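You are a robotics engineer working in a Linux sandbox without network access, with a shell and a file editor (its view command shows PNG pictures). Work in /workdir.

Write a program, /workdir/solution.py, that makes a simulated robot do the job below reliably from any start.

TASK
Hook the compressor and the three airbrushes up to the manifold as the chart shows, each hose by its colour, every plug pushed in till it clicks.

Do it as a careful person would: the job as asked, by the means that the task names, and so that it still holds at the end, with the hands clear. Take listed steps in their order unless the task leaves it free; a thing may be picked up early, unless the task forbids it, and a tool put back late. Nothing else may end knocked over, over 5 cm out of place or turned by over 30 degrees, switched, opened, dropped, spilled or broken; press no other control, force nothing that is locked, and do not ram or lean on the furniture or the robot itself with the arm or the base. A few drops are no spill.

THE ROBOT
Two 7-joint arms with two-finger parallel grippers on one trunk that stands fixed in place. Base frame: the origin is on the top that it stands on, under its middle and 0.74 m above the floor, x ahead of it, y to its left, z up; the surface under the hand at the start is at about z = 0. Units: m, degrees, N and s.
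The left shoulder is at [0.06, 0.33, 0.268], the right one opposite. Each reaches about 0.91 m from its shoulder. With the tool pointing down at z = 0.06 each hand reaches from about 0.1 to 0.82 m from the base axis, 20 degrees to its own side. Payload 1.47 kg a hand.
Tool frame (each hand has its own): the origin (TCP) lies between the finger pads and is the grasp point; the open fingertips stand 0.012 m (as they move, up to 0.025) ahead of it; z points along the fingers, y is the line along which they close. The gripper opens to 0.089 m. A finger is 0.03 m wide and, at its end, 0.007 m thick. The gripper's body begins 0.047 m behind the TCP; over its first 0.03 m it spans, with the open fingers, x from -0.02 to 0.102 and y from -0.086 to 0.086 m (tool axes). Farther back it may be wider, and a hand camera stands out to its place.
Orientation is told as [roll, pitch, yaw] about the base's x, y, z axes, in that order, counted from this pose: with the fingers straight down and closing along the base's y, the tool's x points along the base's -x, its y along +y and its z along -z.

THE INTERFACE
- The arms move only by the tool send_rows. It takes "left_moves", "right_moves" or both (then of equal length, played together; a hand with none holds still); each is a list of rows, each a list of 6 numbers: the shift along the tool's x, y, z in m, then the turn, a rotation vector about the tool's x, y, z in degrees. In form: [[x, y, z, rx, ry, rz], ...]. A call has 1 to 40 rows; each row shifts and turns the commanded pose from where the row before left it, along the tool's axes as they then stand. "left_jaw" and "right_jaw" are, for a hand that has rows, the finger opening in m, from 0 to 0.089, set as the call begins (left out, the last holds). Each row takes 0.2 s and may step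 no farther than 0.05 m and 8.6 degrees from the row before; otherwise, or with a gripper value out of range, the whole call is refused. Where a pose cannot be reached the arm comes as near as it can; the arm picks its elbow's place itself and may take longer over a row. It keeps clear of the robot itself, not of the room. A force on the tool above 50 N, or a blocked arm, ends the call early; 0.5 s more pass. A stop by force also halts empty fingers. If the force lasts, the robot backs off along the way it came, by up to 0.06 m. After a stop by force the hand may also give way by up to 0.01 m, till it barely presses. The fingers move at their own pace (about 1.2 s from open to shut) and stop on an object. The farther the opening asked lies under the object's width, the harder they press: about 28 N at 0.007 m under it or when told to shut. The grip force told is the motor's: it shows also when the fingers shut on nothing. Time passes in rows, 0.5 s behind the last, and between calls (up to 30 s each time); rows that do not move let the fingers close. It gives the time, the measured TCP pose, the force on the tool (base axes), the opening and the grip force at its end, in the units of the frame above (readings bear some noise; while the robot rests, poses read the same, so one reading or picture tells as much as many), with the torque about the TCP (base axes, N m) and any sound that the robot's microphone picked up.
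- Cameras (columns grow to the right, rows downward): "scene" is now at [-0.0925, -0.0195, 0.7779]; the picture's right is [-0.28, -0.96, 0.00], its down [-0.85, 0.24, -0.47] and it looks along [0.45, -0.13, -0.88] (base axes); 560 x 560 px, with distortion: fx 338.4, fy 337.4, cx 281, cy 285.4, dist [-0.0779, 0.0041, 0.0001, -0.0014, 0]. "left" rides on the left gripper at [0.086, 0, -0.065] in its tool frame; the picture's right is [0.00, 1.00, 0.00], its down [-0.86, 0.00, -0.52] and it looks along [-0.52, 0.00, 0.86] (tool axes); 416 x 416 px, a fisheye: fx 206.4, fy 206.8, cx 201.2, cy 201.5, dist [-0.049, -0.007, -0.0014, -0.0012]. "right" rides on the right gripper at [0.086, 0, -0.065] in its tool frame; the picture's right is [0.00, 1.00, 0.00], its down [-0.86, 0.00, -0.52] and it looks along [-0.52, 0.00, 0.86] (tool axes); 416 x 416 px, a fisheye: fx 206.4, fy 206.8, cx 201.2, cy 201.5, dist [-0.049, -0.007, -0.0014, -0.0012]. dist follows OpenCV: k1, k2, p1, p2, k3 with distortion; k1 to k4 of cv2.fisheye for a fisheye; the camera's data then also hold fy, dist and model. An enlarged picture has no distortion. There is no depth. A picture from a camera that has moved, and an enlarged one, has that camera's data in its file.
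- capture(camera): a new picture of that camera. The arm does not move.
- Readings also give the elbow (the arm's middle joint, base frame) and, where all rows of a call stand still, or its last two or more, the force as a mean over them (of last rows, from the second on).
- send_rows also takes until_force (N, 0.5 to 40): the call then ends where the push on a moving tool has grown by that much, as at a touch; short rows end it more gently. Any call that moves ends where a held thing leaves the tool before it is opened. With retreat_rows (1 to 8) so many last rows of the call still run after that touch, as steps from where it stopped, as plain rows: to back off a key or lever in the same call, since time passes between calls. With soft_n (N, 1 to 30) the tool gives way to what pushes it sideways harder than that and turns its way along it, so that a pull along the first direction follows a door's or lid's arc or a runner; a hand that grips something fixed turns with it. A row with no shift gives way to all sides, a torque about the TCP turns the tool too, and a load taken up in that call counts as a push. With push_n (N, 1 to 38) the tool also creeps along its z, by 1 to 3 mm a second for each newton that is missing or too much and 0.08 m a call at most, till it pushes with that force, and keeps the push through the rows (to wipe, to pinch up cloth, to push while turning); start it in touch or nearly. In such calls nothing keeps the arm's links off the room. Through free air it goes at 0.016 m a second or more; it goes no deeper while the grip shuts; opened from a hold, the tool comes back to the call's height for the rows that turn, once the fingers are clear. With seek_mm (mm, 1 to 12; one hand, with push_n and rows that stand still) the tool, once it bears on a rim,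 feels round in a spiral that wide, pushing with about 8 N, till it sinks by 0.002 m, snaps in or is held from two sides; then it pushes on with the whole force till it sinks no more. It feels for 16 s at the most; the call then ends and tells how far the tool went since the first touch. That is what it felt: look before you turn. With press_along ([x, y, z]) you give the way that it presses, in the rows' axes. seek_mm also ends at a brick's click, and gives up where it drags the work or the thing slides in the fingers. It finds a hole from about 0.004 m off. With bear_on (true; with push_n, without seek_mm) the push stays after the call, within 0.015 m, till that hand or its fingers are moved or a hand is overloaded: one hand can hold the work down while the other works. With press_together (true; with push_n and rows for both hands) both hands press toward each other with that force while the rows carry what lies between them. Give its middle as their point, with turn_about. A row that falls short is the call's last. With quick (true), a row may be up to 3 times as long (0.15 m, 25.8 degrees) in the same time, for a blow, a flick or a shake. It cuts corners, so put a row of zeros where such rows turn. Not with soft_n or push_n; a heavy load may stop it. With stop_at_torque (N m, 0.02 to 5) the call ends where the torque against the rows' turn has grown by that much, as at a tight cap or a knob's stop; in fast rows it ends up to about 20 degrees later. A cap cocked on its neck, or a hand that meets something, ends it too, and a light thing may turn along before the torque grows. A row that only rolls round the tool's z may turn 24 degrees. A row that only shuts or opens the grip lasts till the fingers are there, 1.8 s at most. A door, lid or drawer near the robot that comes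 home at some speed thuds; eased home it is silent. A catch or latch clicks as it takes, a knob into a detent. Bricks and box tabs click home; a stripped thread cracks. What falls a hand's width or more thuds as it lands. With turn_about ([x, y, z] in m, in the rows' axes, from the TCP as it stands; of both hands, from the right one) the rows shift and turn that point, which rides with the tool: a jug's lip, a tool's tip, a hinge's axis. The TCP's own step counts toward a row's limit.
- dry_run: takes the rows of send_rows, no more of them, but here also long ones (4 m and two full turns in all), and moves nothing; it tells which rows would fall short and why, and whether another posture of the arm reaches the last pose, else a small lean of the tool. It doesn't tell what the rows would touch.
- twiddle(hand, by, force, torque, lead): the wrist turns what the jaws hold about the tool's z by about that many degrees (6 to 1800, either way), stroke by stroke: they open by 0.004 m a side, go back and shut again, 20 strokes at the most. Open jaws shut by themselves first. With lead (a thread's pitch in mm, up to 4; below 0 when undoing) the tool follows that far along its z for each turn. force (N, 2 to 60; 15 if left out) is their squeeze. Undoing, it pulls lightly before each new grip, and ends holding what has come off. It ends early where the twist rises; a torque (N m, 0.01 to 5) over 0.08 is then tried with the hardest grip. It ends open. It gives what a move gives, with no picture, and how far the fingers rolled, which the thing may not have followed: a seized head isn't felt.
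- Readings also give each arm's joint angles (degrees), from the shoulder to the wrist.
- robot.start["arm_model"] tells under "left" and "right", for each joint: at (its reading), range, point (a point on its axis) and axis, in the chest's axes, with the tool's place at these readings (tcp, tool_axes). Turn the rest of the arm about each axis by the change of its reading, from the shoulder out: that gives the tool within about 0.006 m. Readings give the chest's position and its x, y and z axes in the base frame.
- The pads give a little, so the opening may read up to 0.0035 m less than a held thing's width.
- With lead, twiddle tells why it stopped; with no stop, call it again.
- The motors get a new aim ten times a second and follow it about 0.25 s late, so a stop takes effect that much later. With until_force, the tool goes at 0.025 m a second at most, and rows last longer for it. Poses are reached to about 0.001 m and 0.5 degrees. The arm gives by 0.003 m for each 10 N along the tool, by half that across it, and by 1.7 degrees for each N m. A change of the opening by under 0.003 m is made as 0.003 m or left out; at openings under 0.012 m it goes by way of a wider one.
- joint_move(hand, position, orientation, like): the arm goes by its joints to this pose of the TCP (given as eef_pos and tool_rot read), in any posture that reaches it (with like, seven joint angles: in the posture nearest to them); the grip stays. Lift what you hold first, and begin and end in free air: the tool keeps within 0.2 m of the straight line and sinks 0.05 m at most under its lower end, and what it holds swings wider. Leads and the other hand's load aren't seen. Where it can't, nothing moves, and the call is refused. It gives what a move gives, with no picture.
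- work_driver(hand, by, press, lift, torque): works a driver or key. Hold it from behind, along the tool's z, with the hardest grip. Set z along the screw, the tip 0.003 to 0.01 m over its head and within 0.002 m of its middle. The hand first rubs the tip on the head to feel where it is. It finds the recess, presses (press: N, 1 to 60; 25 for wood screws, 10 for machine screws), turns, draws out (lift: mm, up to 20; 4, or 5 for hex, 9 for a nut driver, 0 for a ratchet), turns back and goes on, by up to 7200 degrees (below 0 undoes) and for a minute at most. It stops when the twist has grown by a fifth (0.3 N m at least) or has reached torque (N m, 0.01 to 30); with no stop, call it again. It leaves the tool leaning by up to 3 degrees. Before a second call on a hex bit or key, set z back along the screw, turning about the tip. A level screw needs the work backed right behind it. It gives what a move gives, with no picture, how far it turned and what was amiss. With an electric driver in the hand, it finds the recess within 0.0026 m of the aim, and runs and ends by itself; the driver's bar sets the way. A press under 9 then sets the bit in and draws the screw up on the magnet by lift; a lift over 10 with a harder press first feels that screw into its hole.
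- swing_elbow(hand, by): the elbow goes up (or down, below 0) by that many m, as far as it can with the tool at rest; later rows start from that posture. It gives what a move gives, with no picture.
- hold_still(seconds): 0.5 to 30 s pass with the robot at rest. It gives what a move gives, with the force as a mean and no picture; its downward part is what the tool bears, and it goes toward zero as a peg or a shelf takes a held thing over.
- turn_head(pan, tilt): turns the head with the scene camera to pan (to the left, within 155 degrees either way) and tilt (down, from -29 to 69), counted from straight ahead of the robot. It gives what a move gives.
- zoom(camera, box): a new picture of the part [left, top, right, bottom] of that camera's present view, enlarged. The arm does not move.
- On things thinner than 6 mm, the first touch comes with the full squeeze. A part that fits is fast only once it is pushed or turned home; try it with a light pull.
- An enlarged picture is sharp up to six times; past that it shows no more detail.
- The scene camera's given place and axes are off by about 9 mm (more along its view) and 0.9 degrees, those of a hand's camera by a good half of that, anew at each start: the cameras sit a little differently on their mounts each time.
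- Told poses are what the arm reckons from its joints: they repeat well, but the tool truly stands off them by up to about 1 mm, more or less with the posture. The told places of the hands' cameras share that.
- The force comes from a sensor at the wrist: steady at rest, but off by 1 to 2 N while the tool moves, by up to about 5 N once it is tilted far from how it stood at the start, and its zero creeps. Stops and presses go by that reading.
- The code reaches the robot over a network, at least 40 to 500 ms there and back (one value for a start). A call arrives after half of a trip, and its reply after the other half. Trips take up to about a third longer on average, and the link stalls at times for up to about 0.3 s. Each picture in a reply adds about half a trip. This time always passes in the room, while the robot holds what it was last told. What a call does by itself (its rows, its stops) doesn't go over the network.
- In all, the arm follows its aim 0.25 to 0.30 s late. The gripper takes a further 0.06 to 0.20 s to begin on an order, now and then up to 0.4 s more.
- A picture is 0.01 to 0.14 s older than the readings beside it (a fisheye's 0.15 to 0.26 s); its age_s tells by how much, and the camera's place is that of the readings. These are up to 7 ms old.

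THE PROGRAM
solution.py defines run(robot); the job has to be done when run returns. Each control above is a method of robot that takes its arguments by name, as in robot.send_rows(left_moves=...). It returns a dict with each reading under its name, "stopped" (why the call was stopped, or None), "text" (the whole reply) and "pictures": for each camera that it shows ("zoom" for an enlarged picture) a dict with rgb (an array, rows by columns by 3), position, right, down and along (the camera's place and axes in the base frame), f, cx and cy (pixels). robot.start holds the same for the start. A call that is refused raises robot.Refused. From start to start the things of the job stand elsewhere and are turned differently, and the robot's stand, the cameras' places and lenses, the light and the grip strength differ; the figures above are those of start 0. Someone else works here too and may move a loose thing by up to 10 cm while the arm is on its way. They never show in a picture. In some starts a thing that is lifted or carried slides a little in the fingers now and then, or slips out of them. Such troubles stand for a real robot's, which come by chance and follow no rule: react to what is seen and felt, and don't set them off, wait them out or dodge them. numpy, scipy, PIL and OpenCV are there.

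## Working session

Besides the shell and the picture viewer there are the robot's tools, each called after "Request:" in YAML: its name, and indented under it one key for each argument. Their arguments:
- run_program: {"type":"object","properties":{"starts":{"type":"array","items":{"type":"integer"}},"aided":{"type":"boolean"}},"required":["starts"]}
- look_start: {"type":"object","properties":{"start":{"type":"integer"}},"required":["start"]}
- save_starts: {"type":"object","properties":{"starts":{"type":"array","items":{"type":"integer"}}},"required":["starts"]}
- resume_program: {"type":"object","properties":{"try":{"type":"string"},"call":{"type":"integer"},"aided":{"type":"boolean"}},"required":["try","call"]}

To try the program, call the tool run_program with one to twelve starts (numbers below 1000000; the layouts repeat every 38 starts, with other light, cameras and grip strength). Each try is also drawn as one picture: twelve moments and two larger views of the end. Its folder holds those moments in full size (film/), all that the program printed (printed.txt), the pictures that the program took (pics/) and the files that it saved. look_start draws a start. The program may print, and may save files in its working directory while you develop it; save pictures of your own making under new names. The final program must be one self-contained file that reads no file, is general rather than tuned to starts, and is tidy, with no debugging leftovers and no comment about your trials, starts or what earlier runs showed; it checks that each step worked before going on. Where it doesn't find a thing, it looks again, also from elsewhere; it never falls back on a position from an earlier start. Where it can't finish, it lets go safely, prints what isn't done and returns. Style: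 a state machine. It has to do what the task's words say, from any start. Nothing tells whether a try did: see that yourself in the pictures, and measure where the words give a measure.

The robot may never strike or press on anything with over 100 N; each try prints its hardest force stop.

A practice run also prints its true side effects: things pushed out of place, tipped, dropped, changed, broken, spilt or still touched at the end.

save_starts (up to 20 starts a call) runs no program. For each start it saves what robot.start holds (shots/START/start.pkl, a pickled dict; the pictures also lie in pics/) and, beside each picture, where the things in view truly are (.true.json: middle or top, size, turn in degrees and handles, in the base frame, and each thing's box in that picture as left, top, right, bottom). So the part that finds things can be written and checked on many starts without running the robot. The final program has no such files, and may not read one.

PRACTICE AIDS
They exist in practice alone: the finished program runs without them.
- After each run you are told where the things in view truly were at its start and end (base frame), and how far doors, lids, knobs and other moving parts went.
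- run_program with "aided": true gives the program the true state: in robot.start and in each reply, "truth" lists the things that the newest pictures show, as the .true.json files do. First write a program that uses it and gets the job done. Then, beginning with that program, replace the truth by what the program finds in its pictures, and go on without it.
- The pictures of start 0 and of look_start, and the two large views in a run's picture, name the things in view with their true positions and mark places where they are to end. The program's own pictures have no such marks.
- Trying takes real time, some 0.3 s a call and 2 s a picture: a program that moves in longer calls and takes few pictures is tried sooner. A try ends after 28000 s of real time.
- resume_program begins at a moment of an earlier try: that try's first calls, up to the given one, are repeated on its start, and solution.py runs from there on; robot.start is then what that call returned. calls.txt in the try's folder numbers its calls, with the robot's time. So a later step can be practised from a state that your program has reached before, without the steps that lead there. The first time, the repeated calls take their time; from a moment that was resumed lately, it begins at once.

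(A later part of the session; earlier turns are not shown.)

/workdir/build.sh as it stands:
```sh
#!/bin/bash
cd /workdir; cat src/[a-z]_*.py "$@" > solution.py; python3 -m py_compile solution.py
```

```bash
cd /workdir && cat src/g_fetch.py dev/debug.py dev/chaos.py dev/t_comp.py
```

```text
# ---------------------------------------------------------------- taking things off the bench

PAD_HALF, PAD_THICKNESS, TIP_CLEARANCE = 0.0145, 0.007, 0.001
CLUTTER_LIMIT = 0.09
STIFF_LENGTH, LINK_LENGTH, SEATED_LENGTH, RAKE_STROKE = 0.12, 0.2, 0.036, 0.12

Part = collections.namedtuple("Part", "radius opening widths leans")
PLUG = Part(PLUG_HEIGHT, 0.025, (0.0135, 0.0163), [(0, 0), (0, 18), (0, -18), (15, 0), (-15, 0), (0, 32), (0, -32),
                                                   (12, 25), (12, -25), (-12, 25), (-12, -25)])
HOSE = Part(0.003, 0.017, (0.002, 0.008), [(0, 0), (0, 15), (0, -15), (0, 28), (0, -28)])
HOOK = Part(0.003, 1e-4, (), [(35, 0), (25, 0)])


class Grasp(collections.namedtuple("Grasp", "arm part place yaw lean", defaults=[(0, 0)])):
    """A way to pinch a plug or a hose that lies on the bench: where, at which yaw, and with which roll and pitch."""

    @property
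    def pose(self):
        """The tool's pose, with the fingers' lowest corner just clear of the bench."""
        pose = Pose(np.zeros(3), self.yaw, np.r_[self.lean, 0] @ level_axes(self.yaw))
        along, across, down = pose.axes.T
        height = (TIP_CLEARANCE + PAD_HALF * abs(along[2]) + (self.part.opening / 2 + PAD_THICKNESS) * abs(across[2])
                  - tip_reach(self.part.opening) * down[2])
        pinch = -PAD_HALF * np.clip(2 * along[2], -0.8, 0.8) * along
        pinch += (self.part.radius - height - pinch[2]) / down[2] * down
        return pose.shifted(self.place - pinch).at_height(height)

    @property
    def raked(self):
        """The tool's pose after a stroke toward the side that it leans to."""
        return self.pose.drawn_aside(RAKE_STROKE)

    def reachable(self):
        return self.arm.reaches(self.pose)

    def cluttered(self, view):
        """Whether hoses or plugs lie in the room that the fingers need on either side."""
        beside = np.arange(self.part.radius + 0.004, self.part.opening / 2 + PAD_THICKNESS + 0.0025, 0.001)
        sides = np.array([grid(span(PAD_HALF + 0.003, 0.001), side * beside) for side in (-1, 1)])
        spots = self.place * [1, 1, 0] + HOSE_HEIGHT * UP + sides @ level_axes(self.yaw)[:2]
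        return view.shows(spots, slice(LIGHT)).max(2).mean(1).max() > CLUTTER_LIMIT


def plug_grasp(takers, place, yaw):
    """A grasp from which a plug can be pushed into a socket, or None. A second hand helps if it needn't turn far."""
    for arm, limit in zip(takers, (360, 135)):
        grasp = Grasp(arm, PLUG, place - GRASP_BEHIND * heading(yaw), arm.natural_yaw(yaw))
        if abs(grasp.yaw) < limit and grasp.reachable():
            return grasp
    return None


def trailed(nodes, lead):
    """Where a chain's nodes come to lie when its first one is led along each of many paths."""
    links = np.linalg.norm(np.diff(nodes, axis=0), axis=1)
    chains = np.repeat(nodes[:, None], lead.shape[1], 1)
    for chains[0] in lead:
        for i, link in enumerate(links):
            chains[i + 1] = chains[i] + link * unit(chains[i + 1] - chains[i])
    return chains


def thinned(places, order, apart, count):
    """The first so many indices of an order whose places lie apart from each other."""
    kept = []
    while len(order) and len(kept) < count:
        kept.append(order[0])
        order = order[np.linalg.norm(places[order] - places[order[0]], axis=1) > apart]
    return kept


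class Move(collections.namedtuple("Move", "cost grasp start lay")):
    """A grasp, and the poses where the hand starts to come down again and where it lets go."""

    def path(self, pose):
        """From the pose of the grasp: out from under the sockets, up, across, and down while going forward."""
        free = pose.drawn_back(0.025).shifted(0.02 * unit((self.start.place - pose.place) * [1, 1, 0] + 1e-6))
        return [free, free.at_height(self.start.place[2]), self.start, self.lay.shifted(0.02 * UP)]


class Fetch:
    """Plans how to bring a plug that can't be taken as it lies to an open spot.

    A hose that passes under a hung one is pulled through under it; lifted over, it would wrap round it.
    """

    def __init__(self, rig, bench, socket, takers, views, plug, mate_plug):
        self.rig, self.bench, self.socket, self.takers, self.plug = rig, bench, socket, takers, plug
        self.mate = bench.mate(socket)
        self.top = TopView(views, [other for other in bench.sockets if other.state != EMPTY and other is not self.mate])
        self.free_room = self.top.free_room(socket.colour)
        self.overhanging = bench.overhanging(socket, views)
        self.chance = np.random.default_rng(socket.tries)
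        self.points, self.yaws = self.trace(mate_plug)

    def trace(self, mate_plug):
        """Points along the hose from the wanted plug on, and the heading toward that plug at each."""
        colour = self.socket.colour
        if self.plug:
            points, yaws = trace_hose(self.top, colour, self.plug.place, self.plug.yaw + 180)
            return points, yaws + 180
        if self.mate.state != EMPTY:
            start, yaw = self.as_seen(self.seat), self.mate.yaw + 180
        elif mate_plug:
            start, yaw = mate_plug.place, mate_plug.yaw + 180
        else:
            middle = self.bench.manifold - 0.2 * heading(self.bench.yaw)
            start, yaw, _ = find_hose(self.top, colour, middle, 90 * self.takers[0].chain.side, 0.18)
        points, yaws = trace_hose(self.top, colour, start, yaw)
        return points[::-1], yaws[::-1]

    @property
    def seat(self):
        return self.mate.mouth - SEATED_LENGTH * self.mate.way

    def as_seen(self, point):
        """Where a raised point seems to lie on the bench."""
        return self.rig.scene.at_height(self.rig.scene.project(point), HOSE_HEIGHT)

    def whim(self, shape=None):
        """Noise for the costs that grows with each try, so that a move which didn't help isn't made again and again."""
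        return self.chance.normal(0, 0.015 * min(self.socket.tries, 4), shape)

    def wrapping(self, plugs):
        """How far plugs that lay at these places would be on the wrong side of a hose that hangs over theirs."""
        return self.bench.beyond(self.overhanging, self.socket.mouth, plugs)

    def grasps(self):
        """The free spots on the plug and the hose with the ways to hold them, the easiest first."""
        spots = [(i, HOSE, self.points[i], self.yaws[i - 2:i + 3].mean()) for i in range(7, len(self.points) - 3, 2)]
        if self.plug:
            spots += [(1, PLUG, self.plug.place - GRASP_BEHIND * heading(self.plug.yaw), self.plug.yaw)]
        options = []
        for i, part, place, yaw in spots:
            hangs = self.mate.state != EMPTY and part is HOSE and math.dist(place, self.as_seen(self.seat)) < 0.17
            if not hangs and not Grasp(None, part, place, yaw).cluttered(self.top):
                cost = 0.6 * i * HOSE_STEP + 0.15 * self.socket.mishaps_at(place) + self.whim()
                cost += 0.5 * (self.wrapping(place) > 0 and self.wrapping(self.points[0]) > 0 and
                               self.bench.beyond(self.overhanging, self.points[0], place) < 0)
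                for arm, flip, lean in itertools.product(self.rig.arms.values(), (0, 180), part.leans):
                    grasp, side = Grasp(arm, part, place, arm.natural_yaw(yaw + flip), lean), arm.chain.side
                    strain = 0.002 * math.hypot(*lean) + 0.0003 * abs(grasp.yaw - 90 * side) + max(0, -side * place[1])
                    options.append((cost + strain + 0.3 * self.whim(), i, grasp))
        return sorted(options, key=lambda option: option[0])

    def best(self):
        """The cheapest move from three different spots, or None."""
        moves, done = [], []
        for cost, i, grasp in self.grasps()[:500]:
            if all(abs(i - j) > 4 or arm not in (grasp.arm, None) for j, arm in done) and grasp.reachable():
                move = self.move_for(i, grasp)
                done.append((i, None if move else grasp.arm))
                moves += [move._replace(cost=move.cost + cost)] if move else []
                if len(moves) == 3 or len(done) == 14:
                    break
        return min(moves, key=lambda move: move.cost, default=None)

    def anchor_for(self, i, places):
        """For each place of the held point: the point from which the hose will run to it, and the cost of its slack.

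        A hose springs back from a tight bend or a hump, and it mustn't be pulled taut against its socket.
        """
        if self.mate.state == EMPTY:
            slack = np.linalg.norm(self.points[i] - self.points[-1]) - np.linalg.norm(places - self.points[-1], axis=1)
            return self.points[-1], 0.8 * np.maximum(slack - 0.08, 0) + 0.3 * np.maximum(-slack - 0.04, 0)
        seat, out = self.seat * [1, 1, 0], -self.mate.way
        to_seat = np.linalg.norm(self.points[i:] - self.as_seen(self.seat), axis=1)
        length = (to_seat.argmin() * HOSE_STEP + to_seat.min() - np.linalg.norm(self.as_seen(self.seat) - seat))
        apart = np.linalg.norm(places - seat, axis=1)
        leg = (length ** 2 - apart ** 2) / (2 * np.maximum(length - (places - seat) @ out, 1e-6))
        knees = seat + leg[:, None] * out
        bend = np.degrees(np.arccos(np.clip(unit(places - knees) @ out, -1, 1)))
        taut = (apart > 0.9 * length) | (leg < 0.06)
        return knees, np.where(taut, np.inf, 0.004 * np.maximum(bend - 100, 0))

    def move_for(self, i, grasp):
        """The best move from a grasp at the hose's point i, or None."""
        length, yaw = i * HOSE_STEP, wrap(grasp.yaw, self.yaws[i])
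        yaw = yaw if abs(yaw - self.yaws[i]) < 90 else yaw + 180
        places = grasp.place * [1, 1, 0] + grid(span(0.3, 0.015), span(0.3, 0.015), [0.0])
        anchors, costs = self.anchor_for(i, places)
        turns = wrap(np.degrees(np.arctan2(*(places - anchors)[:, 1::-1].T)) - yaw)
        starts = places + min(length / 2, 0.05) * heading(yaw + turns)
        stiff = min(length, STIFF_LENGTH)
        shares = np.linspace(0, 1, 16)[:, None]
        hands = grasp.place + shares[..., None] * (starts - grasp.place)
        lead = np.r_[hands, places[None]] + stiff * heading(yaw + np.r_[shares, [[1]]] * turns)
        marks = np.linspace(length - stiff, 0, math.ceil((length - stiff) / LINK_LENGTH) + 1)
        chains = np.r_[places[None], trailed(self.points[np.round(marks / HOSE_STEP).astype(int)], lead)] * [1, 1, 0]
        plugs, ways = chains[-1], unit(chains[-1] - chains[-2])
        pushed = np.maximum(((plugs - self.points[0]) * ways).sum(1), (places - grasp.place) @ heading(yaw)).clip(0)
        costs = (costs + self.awkwardness(plugs, ways) + 6 * np.maximum(0.035 - self.free_room(places), 0)
                 + 0.4 * np.linalg.norm(places - grasp.place, axis=1) + 0.0007 * np.abs(turns)
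                 + 2 * (length > STIFF_LENGTH) * pushed + 0.5 * self.whim(len(places))
                 + 4 * np.maximum(self.wrapping(plugs) + 0.04, 0)
                 + 0.6 * (self.bench.beyond(self.overhanging, grasp.place, places) > 0))
        usable = (np.isfinite(costs) & (np.abs(turns) < 100) & (np.linalg.norm(plugs - self.points[0], axis=1) > 0.04)
                  & (distances_to(self.rig.boxes, places + 0.05 * UP) > 0.04) & (self.bench.margin(plugs) > 0.06))
        for j in thinned(places, np.flatnonzero(usable)[np.argsort(costs[usable])], 0.025, 20):
            lay = grasp._replace(place=places[j], yaw=grasp.yaw + turns[j])
            if lay.reachable() and plug_grasp(self.takers, plugs[j], yaw_of(ways[j])):
                for lift in (0.075, 0.04):
                    move = Move(costs[j], grasp, lay._replace(place=starts[j]).pose.shifted(lift * UP), lay.pose)
                    if grasp.arm.plan(move.path(grasp.pose), grasp.pose):
                        DEBUG_MOVE(self, move, length, plugs[j], yaw_of(ways[j]))
                        return move
        return None

    def awkwardness(self, plugs, ways):
        """How hard it would be to take a plug that lay at each of these places, pointing that way."""
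        room = np.min([self.free_room(plugs + by * ways) for by in (-0.03, -0.01, 0.02)], 0)
        from_fixtures = np.minimum(*(distances_to(self.rig.boxes, plugs + z * UP) for z in (PORT_HEIGHT, BRUSH_HEIGHT)))
        first, last = self.takers[0].chain, self.takers[-1].chain
        shoulders = np.where(ways[:, 1:2] * last.side > 0, last.shoulder, first.shoulder)
        from_shoulder = np.linalg.norm((plugs - shoulders)[:, :2], axis=1)
        lacking = (1.5 * np.maximum(0.05 - room, 0) + 1.5 * np.maximum(0.08 - from_fixtures, 0)
                   + np.maximum(0.27 - from_shoulder, 0) + np.maximum(from_shoulder - 0.65, 0)
                   + np.maximum(0.17 - plugs[:, 0], 0) + 0.3 * np.maximum(plugs[:, 1] - 0.4, 0))
        from_socket = np.linalg.norm(plugs - self.socket.mouth, axis=1)
        return 4 * lacking + 0.1 * from_socket + np.maximum(from_socket - 0.37, 0)

    def hook(self):
        """Where shut fingers can come down behind a hose that lies at the foot of the sockets, or None."""
        spots = [i for i in range(1, len(self.points) - 3, 2) if self.bench.ahead(self.points[i]) > -0.1]
        for i in sorted(spots, key=lambda i: i * HOSE_STEP + 4 * self.whim()):
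            for arm, flip, (roll, _) in itertools.product(self.takers, (0, 180), HOOK.leans):
                yaw = arm.natural_yaw(self.yaws[i] + flip)
                side = np.sign(heading(yaw + 90) @ heading(self.bench.yaw))
                grasp = Grasp(arm, HOOK, self.points[i] + 0.024 * side * heading(yaw + 90), yaw, (side * roll, 0))
                poses = (grasp.pose, grasp.pose.drawn_back(LOOK_RISE), grasp.raked)
                is_new = not self.socket.mishaps_at(grasp.place)
                if is_new and all(arm.posture(pose, opening=HOOK.opening) for pose in poses):
                    return grasp
        return None

DEBUG_LATCH = 0

_print = print
def print(*a):
    line = ' '.join(map(str, a))
    open('log.txt', 'a').write(line + '\n')
    if line.startswith(('Not done', 'All plugs')): _print(line)

_call = Rig.call
def _logged(self, control, **a):
    r = _call(self, control, **a)
    if r.get('truth') is not None: self.truth = r['truth']
    if (r.get('stopped') and ('as much as was asked' not in r['stopped'] or a.get('until_force') == SNAG_FORCE)) or ('heard' in r['text'] and 'heard: snap' not in r['text']):
        print('   [%s %.0f] %s %s' % (control, r['clock'], (r.get('stopped') or '')[:110], [l for l in r['text'].splitlines() if 'heard' in l]))
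    return r
Rig.call = _logged

_r = lambda v: ' '.join('%.1f' % x for x in v)
_D = {}
def DEBUG_FIT(middle, yaw, fitted, share):
    A = level_axes(yaw); g = np.r_[middle, math.radians(yaw), 0]
    _D['guess'] = g
    _D['fit'] = 'fit %s | %s s%.2f' % (_r(A @ (fitted - g)[:3] * 1000), _r(np.degrees(fitted - g)[3:]), share)

def DEBUG_AIM(job, view, mouth, likeness):
    A = level_axes(job.socket.yaw); guess = _D['guess']
    T = [t for t in getattr(job.rig, 'truth', []) if t['name'] == NAMES[job.socket.colour] + ' hose plug']
    tt = ''
    if T:
        t = min(T, key=lambda t: np.linalg.norm(t['centre'] - guess[:3]))
        tt = 'TRUE %s t%.0f' % (_r(A @ (t['centre'] - guess[:3]) * 1000), t['tilt'] - 90)
    print('    %s hole %s l%.2f lean %s %s %s' % (_D['fit'], _r((A @ (mouth - job.socket.mouth) * 1000)[:2]), likeness, (A @ job.lean).round(), job.arm.hand, tt))
    import pickle
    DEBUG_AIM.n = getattr(DEBUG_AIM, 'n', 0) + 1
    v = copy.copy(view); v.__dict__.pop('paint', None)
    pickle.dump(dict(view=v.__dict__, guess=guess, truth=T, socket=dict(job.socket.__dict__), hand=job.arm.hand), open('aim%02d.pkl' % DEBUG_AIM.n, 'wb'))

def DEBUG_MOVE(planner, move, length, plug, yaw):
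    _D[id(move.lay)] = (length, plug, yaw); _D['n'] = len(planner.points)

def DEBUG_FETCH(job, p):
    m = job.move
    at = '%s %.0f' % (p.place[:2].round(3), p.yaw) if p else 'unseen'
    if not m: print('  no move for', job.socket.name, at); return
    g = m.grasp; length, plug, yaw = _D[id(m.lay)]
    print('  fetch %s %s: %s %s l%.2f lean%s at %s %.0f to %s %.0f h%.2f -> %s %.0f c%.2f t%.0f' % (job.socket.name, at, g.arm.hand, 'plug' if g.part is PLUG else 'hose', length, g.lean, g.place[:2].round(3), g.yaw, m.lay.place[:2].round(3), m.lay.yaw, m.start.place[2], plug[:2].round(3), yaw, m.cost, job.rig.readings['clock']))

def DEBUG_DRIFT(arm, pose, joints):
    d = arm.joints - joints; e = np.linalg.norm(arm.pose.place - pose.place)
    if np.abs(d).max() > 10 or e > 0.004: print('    drift', arm.hand, d.round(), 'err %.3f' % e, pose.place.round(2), 't%.0f' % arm.rig.readings['clock'])

_creep = Arm.creep
def _creep_logged(self, goal):
    try: _creep(self, goal)
    except Setback:
        print('   [creep %.0f] at %s for %s force %s width %.4f' % (self.rig.readings['clock'], self.pose.place.round(3), goal.place.round(3), self.reading('force'), self.opening)); raise
Arm.creep = _creep_logged

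SETBACK_LIMIT, MOVE_LIMIT = 40, 30
_C = {}
_init = Job.__init__
def _chaos_init(self, robot):
    global DEBUG_LATCH
    _init(self, robot)
    seed = int(abs(robot.start['left_eef_pos'][0] * 1e4) + abs(robot.start['right_eef_pos'][1] * 1e4))
    _C.update(rng=np.random.default_rng(seed), drops=0, popped=False)
    DEBUG_LATCH = CHAOS_LATCH
Job.__init__ = _chaos_init

def _drop(job, where):
    _C['drops'] += 1
    print('  CHAOS drop', where, job.socket.name, job.arm.pose.place.round(2))
    job.arm.jaw(0.03); job.arm.settle(); job.arm.jaw(0)

def carry(self):
    r = _C['rng'].random()
    goal = self.pose_for(-1.5 * STANDOFF).drawn_up(CARRY_HEIGHT)
    if r < CHAOS_DROP / 3 and _C['drops'] < 5:
        self.arm.travel(self.arm.pose.drawn_up(CARRY_HEIGHT).toward(goal, 0.5)); _drop(self, 'midway'); self.check_hold()
    self.arm.travel(goal)
    if r < 2 * CHAOS_DROP / 3 and _C['drops'] < 5: _drop(self, 'over')
    self.check_hold()
    self.arm.follow([[self.pose_for(-STANDOFF)]])
    if r < CHAOS_DROP and _C['drops'] < 5: _drop(self, 'standoff')
    elif _C['rng'].random() < CHAOS_SLIDE:
        by = np.array([_C['rng'].uniform(-.005, .005), 0, -_C['rng'].uniform(.002, .005)])
        print('  CHAOS slide', by.round(4)); self.grip = self.grip + by
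        self.arm.creep(self.pose_for(-STANDOFF))
    return self.aim
Job.carry = carry

_check = Job.check_sockets
def _chaos_check(self):
    if CHAOS_POP and not _C['popped'] and all(s.state == SEATED for s in self.bench.sockets):
        _C['popped'] = True; self.rig.heard.append('pop'); print('  CHAOS pop')
    _check(self)
Job.check_sockets = _chaos_check
exec(open('dev/kin.py').read())
def one(a):
    k,seed=a
    job=mock(k); b=job.bench; rig=job.rig; so=job.socket=b.outlet
    if seed: layout(job,seed)
    for s in b.fixed: s.state=SEATED
    out='%d/%d rel%s y%.0f '%(k,seed,((so.mouth-b.fixed[0].mouth)[:2]*1000).round(),so.yaw)
    msgs=[]; globals()['print']=lambda *x: msgs.append(' '.join(map(str,x))[:40])
    try:
        rig.boxes=b.boxes()
        for _ in range(2):
            if b.is_cramped():
                out+='SHOVE '; job.make_room(); job.left.park()
                piv=so.mouth+.14*so.way; so.yaw-=9; so.mouth=piv-.14*so.way; rig.boxes=b.boxes()
        job.arm=job.left; job.lean=job.lean_at(so,job.left,-STANDOFF,PLUG.widths[1]); job.grip=USUAL_GRIP
        if job.lean is None: raise Setback('no lean')
        job.left.thing=.015; job.left.jaw(0); job.carry(); job.left.feel(job.pose_for(.01)); job.left.withdraw(); job.left.thing=1e-4; job.left.park()
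        so.state=STARTED; rig.boxes=b.boxes(); job.right.thing=.015; job.relax=lambda:None
        LOG.clear(); so.mouth=so.mouth+.006*so.way; rig.boxes=b.boxes(); job.regrip(); msgs.append("el%.0f"%job.right.joints[3]); job.brace(); job.right.let_go(); job.unbrace(); job.right.withdraw(); job.right.park()
        out+='ok'
    except Setback as e: out+='FAIL %s'%e
    return out+' '+' | '.join(msgs)+(' UNREACHED' if any('UNRE' in l for l in LOG) else '')
jobs=[(k,0) for k in range(20)] if len(sys.argv)<2 else [(k%20,k+1) for k in range(int(sys.argv[1]))]
for t in Pool(2).map(one,jobs): _p(t)
```

```bash
cd /workdir && ./build.sh dev/debug.py && grep -c CHAOS solution.py
```

```text
0
```

Request:
run_program:
  starts: [12,13,0,9,19,14]
  aided: true

```text
start 12: the program ran to its end; ended at 1294 s after 714 calls; force stops 0; side effects: none; picture: runs/038_start12/film.png
truly, at the start (base frame, m): black airbrush hose middle [0.33, 0.125, 0.004]; black hose plug middle [0.314, 0.348, 0.007], turned 4.0 degrees; black hose plug middle [0.346, -0.097, 0.007], turned 4.0 degrees; pink airbrush hose middle [0.279, 0.04, 0.004]; pink hose plug middle [0.273, 0.338, 0.007], turned 1.0 degrees; pink hose plug middle [0.287, -0.258, 0.007], turned 1.0 degrees; blue airbrush hose middle [0.241, -0.134, 0.004]; blue hose plug middle [0.217, 0.163, 0.007], turned 5.0 degrees; blue hose plug middle [0.266, -0.431, 0.007], turned 5.0 degrees; teal airbrush hose middle [0.166, -0.134, 0.003]; teal hose plug middle [0.151, 0.209, 0.007], turned 2.0 degrees; teal hose plug middle [0.181, -0.476, 0.007], turned 2.0 degrees; pink airbrush middle [0.418, -0.17, 0.103], turned -90.0 degrees; hook-up chart middle [0.564, -0.158, 0.188], turned -93.0 degrees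; blue airbrush middle [0.418, -0.255, 0.103], turned -90.0 degrees; teal airbrush middle [0.418, -0.34, 0.103], turned -90.0 degrees
truly, at the end (base frame, m): black airbrush hose middle [0.282, 0.178, 0.032]; black hose plug middle [0.422, 0.229, 0.055], turned -62.0 degrees; black hose plug middle [0.364, 0.135, 0.055], turned 91.0 degrees; pink airbrush hose middle [0.228, -0.102, 0.043]; pink hose plug middle [0.364, 0.015, 0.055], turned -91.0 degrees; pink hose plug middle [0.364, -0.17, 0.093], turned -88.0 degrees; blue airbrush hose middle [0.217, -0.152, 0.037]; blue hose plug middle [0.364, -0.045, 0.055], turned -88.0 degrees; blue hose plug middle [0.364, -0.255, 0.093], turned 93.0 degrees; teal airbrush hose middle [0.22, -0.136, 0.034]; teal hose plug middle [0.364, 0.075, 0.055], turned -86.0 degrees; teal hose plug middle [0.364, -0.34, 0.093], turned 91.0 degrees; teal airbrush middle [0.418, -0.34, 0.103], turned -90.0 degrees; blue airbrush middle [0.418, -0.255, 0.103], turned -90.0 degrees; bench compressor middle [0.515, 0.279, 0.061], turned -62.0 degrees; pink airbrush middle [0.418, -0.17, 0.103], turned -90.0 degrees
All plugs have clicked in.

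start 13: the program ran to its end; ended at 2041 s after 1016 calls; force stops 0; side effects: none; picture: runs/038_start13/film.png
truly, at the start (base frame, m): black airbrush hose middle [0.415, -0.03, 0.004]; black hose plug middle [0.401, 0.193, 0.007], turned 4.0 degrees; black hose plug middle [0.43, -0.253, 0.007], turned 4.0 degrees; pink airbrush hose middle [0.351, -0.187, 0.005]; pink hose plug middle [0.173, 0.032, 0.007], turned 59.0 degrees; pink hose plug middle [0.413, -0.468, 0.007], turned 3.0 degrees; blue airbrush hose middle [0.394, -0.04, 0.008]; blue hose plug middle [0.345, 0.251, 0.008], turned 3.0 degrees; blue hose plug middle [0.366, -0.324, 0.008], turned -30.0 degrees; teal airbrush hose middle [0.325, -0.004, 0.003]; teal hose plug middle [0.389, 0.331, 0.007], turned -3.0 degrees; teal hose plug middle [0.257, -0.338, 0.007], turned -12.0 degrees; pink airbrush middle [0.518, -0.22, 0.103], turned -90.0 degrees; blue airbrush middle [0.518, -0.305, 0.103], turned -90.0 degrees; bench compressor middle [0.628, 0.178, 0.061], turned -72.0 degrees; teal airbrush middle [0.518, -0.39, 0.103], turned -90.0 degrees
truly, at the end (base frame, m): black airbrush hose middle [0.397, 0.076, 0.033]; black hose plug middle [0.526, 0.147, 0.054], turned 109.0 degrees; black hose plug middle [0.463, 0.084, 0.055], turned 92.0 degrees; pink airbrush hose middle [0.33, -0.093, 0.034]; pink hose plug middle [0.464, -0.035, 0.055], turned -90.0 degrees; pink hose plug middle [0.464, -0.22, 0.093], turned -90.0 degrees; blue airbrush hose middle [0.372, -0.122, 0.06]; blue hose plug middle [0.464, -0.095, 0.055], turned -90.0 degrees; blue hose plug middle [0.464, -0.305, 0.092], turned 82.0 degrees; teal airbrush hose middle [0.354, -0.146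, 0.053]; teal hose plug middle [0.464, 0.025, 0.055], turned -92.0 degrees; teal hose plug middle [0.464, -0.39, 0.093], turned 87.0 degrees; teal airbrush middle [0.518, -0.39, 0.103], turned -90.0 degrees; blue airbrush middle [0.518, -0.305, 0.103], turned -90.0 degrees; pink airbrush middle [0.518, -0.22, 0.103], turned -90.0 degrees
All plugs have clicked in.

start 0: the program ran to its end; ended at 1014 s after 680 calls; force stops 0; side effects: none; picture: runs/038_start0/film.png
truly, at the start (base frame, m): black airbrush hose middle [0.306, -0.003, 0.006]; black hose plug middle [0.404, 0.192, 0.007], turned -17.0 degrees; black hose plug middle [0.151, -0.157, 0.008], turned -64.0 degrees; pink airbrush hose middle [0.333, -0.123, 0.004]; pink hose plug middle [0.299, 0.171, 0.007], turned 7.0 degrees; pink hose plug middle [0.369, -0.417, 0.007], turned 2.0 degrees; blue airbrush hose middle [0.327, -0.283, 0.005]; blue hose plug middle [0.395, 0.005, 0.007], turned -9.0 degrees; blue hose plug middle [0.291, -0.575, 0.007], turned 6.0 degrees; teal airbrush hose middle [0.202, -0.104, 0.003]; teal hose plug middle [0.185, 0.239, 0.007], turned 3.0 degrees; teal hose plug middle [0.219, -0.447, 0.007], turned 3.0 degrees; pink airbrush middle [0.468, -0.27, 0.103], turned -90.0 degrees; blue airbrush middle [0.468, -0.355, 0.103], turned -90.0 degrees; hook-up chart middle [0.608, -0.23, 0.188], turned -93.0 degrees; teal airbrush middle [0.468, -0.44, 0.103], turned -90.0 degrees
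truly, at the end (base frame, m): black airbrush hose middle [0.357, 0.1, 0.03]; black hose plug middle [0.515, 0.131, 0.055], turned -91.0 degrees; black hose plug middle [0.414, 0.035, 0.055], turned 92.0 degrees; pink airbrush hose middle [0.27, -0.202, 0.039]; pink hose plug middle [0.414, -0.085, 0.055], turned -89.0 degrees; pink hose plug middle [0.414, -0.27, 0.093], turned -90.0 degrees; blue airbrush hose middle [0.266, -0.25, 0.044]; blue hose plug middle [0.414, -0.145, 0.055], turned -88.0 degrees; blue hose plug middle [0.414, -0.355, 0.093], turned 92.0 degrees; teal airbrush hose middle [0.269, -0.234, 0.044]; teal hose plug middle [0.414, -0.025, 0.055], turned 92.0 degrees; teal hose plug middle [0.414, -0.44, 0.093], turned -90.0 degrees; teal airbrush middle [0.468, -0.44, 0.103], turned -90.0 degrees; blue airbrush middle [0.468, -0.355, 0.103], turned -90.0 degrees; pink airbrush middle [0.468, -0.27, 0.103], turned -90.0 degrees; hook-up chart middle [0.608, -0.23, 0.188], turned -93.0 degrees
All plugs have clicked in.

start 9: the program ran to its end; ended at 1434 s after 771 calls; force stops 0; side effects: none; picture: runs/038_start9/film.png
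truly, at the start (base frame, m): black airbrush hose middle [0.464, 0.061, 0.004]; black hose plug middle [0.47, 0.284, 0.007], turned -1.0 degrees; black hose plug middle [0.46, -0.161, 0.007], turned -1.0 degrees; pink airbrush hose middle [0.341, 0.034, 0.004]; pink hose plug middle [0.331, 0.332, 0.007], turned 2.0 degrees; pink hose plug middle [0.352, -0.264, 0.007], turned 2.0 degrees; blue airbrush hose middle [0.23, -0.011, 0.005]; blue hose plug middle [0.191, 0.279, 0.007], turned -8.0 degrees; blue hose plug middle [0.302, -0.297, 0.007], turned 6.0 degrees; teal airbrush hose middle [0.24, -0.052, 0.003]; teal hose plug middle [0.26, 0.29, 0.007], turned -3.0 degrees; teal hose plug middle [0.224, -0.394, 0.007], turned -3.0 degrees; pink airbrush middle [0.518, -0.22, 0.103], turned -90.0 degrees; blue airbrush middle [0.518, -0.305, 0.103], turned -90.0 degrees; teal airbrush middle [0.518, -0.39, 0.103], turned -90.0 degrees; hook-up chart middle [0.648, -0.134, 0.188], turned -90.0 degrees
truly, at the end (base frame, m): black airbrush hose middle [0.372, 0.125, 0.032]; black hose plug middle [0.508, 0.164, 0.055], turned -77.0 degrees; black hose plug middle [0.464, 0.085, 0.055], turned 92.0 degrees; pink airbrush hose middle [0.324, -0.142, 0.034]; pink hose plug middle [0.464, -0.035, 0.055], turned 89.0 degrees; pink hose plug middle [0.464, -0.22, 0.093], turned 90.0 degrees; blue airbrush hose middle [0.319, -0.208, 0.037]; blue hose plug middle [0.464, -0.095, 0.055], turned -87.0 degrees; blue hose plug middle [0.464, -0.305, 0.093], turned 92.0 degrees; teal airbrush hose middle [0.319, -0.176, 0.038]; teal hose plug middle [0.464, 0.025, 0.055], turned -87.0 degrees; teal hose plug middle [0.464, -0.39, 0.093], turned 90.0 degrees; teal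 airbrush middle [0.518, -0.39, 0.103], turned -90.0 degrees; blue airbrush middle [0.518, -0.305, 0.103], turned -90.0 degrees; pink airbrush middle [0.518, -0.22, 0.103], turned -90.0 degrees; bench compressor middle [0.611, 0.189, 0.061], turned -76.0 degrees
All plugs have clicked in.

start 19: the program ran to its end; ended at 1371 s after 689 calls; force stops 0; side effects: none; picture: runs/038_start19/film.png
truly, at the start (base frame, m): black airbrush hose middle [0.403, -0.031, 0.004]; black hose plug middle [0.392, 0.191, 0.007], turned 3.0 degrees; black hose plug middle [0.432, -0.252, 0.007], turned 12.0 degrees; pink airbrush hose middle [0.409, -0.195, 0.005]; pink hose plug middle [0.464, 0.097, 0.007], turned -12.0 degrees; pink hose plug middle [0.408, -0.488, 0.007], turned 14.0 degrees; blue airbrush hose middle [0.334, -0.087, 0.004]; blue hose plug middle [0.293, 0.209, 0.007], turned 8.0 degrees; blue hose plug middle [0.374, -0.382, 0.007], turned 7.0 degrees; teal airbrush hose middle [0.259, -0.007, 0.003]; teal hose plug middle [0.271, 0.336, 0.007], turned -2.0 degrees; teal hose plug middle [0.248, -0.35, 0.007], turned -2.0 degrees; pink airbrush middle [0.518, -0.22, 0.103], turned -90.0 degrees; blue airbrush middle [0.518, -0.305, 0.103], turned -90.0 degrees; teal airbrush middle [0.518, -0.39, 0.103], turned -90.0 degrees; hook-up chart middle [0.67, -0.136, 0.188], turned -90.0 degrees
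truly, at the end (base frame, m): black airbrush hose middle [0.388, 0.11, 0.042]; black hose plug middle [0.501, 0.161, 0.055], turned -69.0 degrees; black hose plug middle [0.464, 0.085, 0.055], turned -91.0 degrees; pink airbrush hose middle [0.318, -0.137, 0.035]; pink hose plug middle [0.464, -0.035, 0.055], turned -88.0 degrees; pink hose plug middle [0.464, -0.22, 0.093], turned 93.0 degrees; blue airbrush hose middle [0.317, -0.204, 0.039]; blue hose plug middle [0.464, -0.095, 0.055], turned -88.0 degrees; blue hose plug middle [0.464, -0.305, 0.092], turned 95.0 degrees; teal airbrush hose middle [0.317, -0.182, 0.042]; teal hose plug middle [0.463, 0.025, 0.055], turned -87.0 degrees; teal hose plug middle [0.464, -0.39, 0.093], turned 91.0 degrees; teal airbrush middle [0.518, -0.39, 0.103], turned -90.0 degrees; blue airbrush middle [0.518, -0.305, 0.103], turned -90.0 degrees; pink airbrush middle [0.518, -0.22, 0.103], turned -90.0 degrees; bench compressor middle [0.59, 0.221, 0.061], turned -56.0 degrees
All plugs have clicked in.

start 14: the program ran to its end; ended at 1900 s after 1034 calls; force stops 0; side effects: none; picture: runs/038_start14/film.png
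truly, at the start (base frame, m): black airbrush hose middle [0.353, -0.072, 0.004]; black hose plug middle [0.385, 0.143, 0.007], turned -21.0 degrees; black hose plug middle [0.386, -0.289, 0.007], turned 17.0 degrees; pink airbrush hose middle [0.343, -0.067, 0.007]; pink hose plug middle [0.331, 0.23, 0.007], turned 1.0 degrees; pink hose plug middle [0.407, -0.353, 0.009], turned 11.0 degrees; blue airbrush hose middle [0.392, -0.147, 0.007]; blue hose plug middle [0.448, 0.145, 0.008], turned 168.0 degrees; blue hose plug middle [0.345, -0.441, 0.007], turned 171.0 degrees; teal airbrush hose middle [0.235, -0.036, 0.003]; teal hose plug middle [0.294, 0.302, 0.007], turned -10.0 degrees; teal hose plug middle [0.177, -0.374, 0.007], turned -10.0 degrees; pink airbrush middle [0.518, -0.22, 0.103], turned -90.0 degrees; blue airbrush middle [0.518, -0.305, 0.103], turned -90.0 degrees; teal airbrush middle [0.518, -0.39, 0.103], turned -90.0 degrees; hook-up chart middle [0.693, -0.174, 0.188], turned -93.0 degrees
truly, at the end (base frame, m): black airbrush hose middle [0.404, 0.206, 0.036]; black hose plug middle [0.483, 0.222, 0.055], turned -103.0 degrees; black hose plug middle [0.464, 0.085, 0.055], turned -91.0 degrees; pink airbrush hose middle [0.319, -0.126, 0.042]; pink hose plug middle [0.464, -0.035, 0.055], turned 93.0 degrees; pink hose plug middle [0.464, -0.22, 0.093], turned -89.0 degrees; blue airbrush hose middle [0.319, -0.198, 0.043]; blue hose plug middle [0.464, -0.095, 0.055], turned -87.0 degrees; blue hose plug middle [0.464, -0.305, 0.093], turned -91.0 degrees; teal airbrush hose middle [0.323, -0.183, 0.033]; teal hose plug middle [0.464, 0.025, 0.055], turned 90.0 degrees; teal hose plug middle [0.464, -0.39, 0.093], turned 90.0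 degrees; teal airbrush middle [0.518, -0.39, 0.103], turned -90.0 degrees; blue airbrush middle [0.518, -0.305, 0.103], turned -90.0 degrees; pink airbrush middle [0.518, -0.22, 0.103], turned -90.0 degrees; bench compressor middle [0.587, 0.199, 0.061], turned -102.0 degrees
All plugs have clicked in.
```

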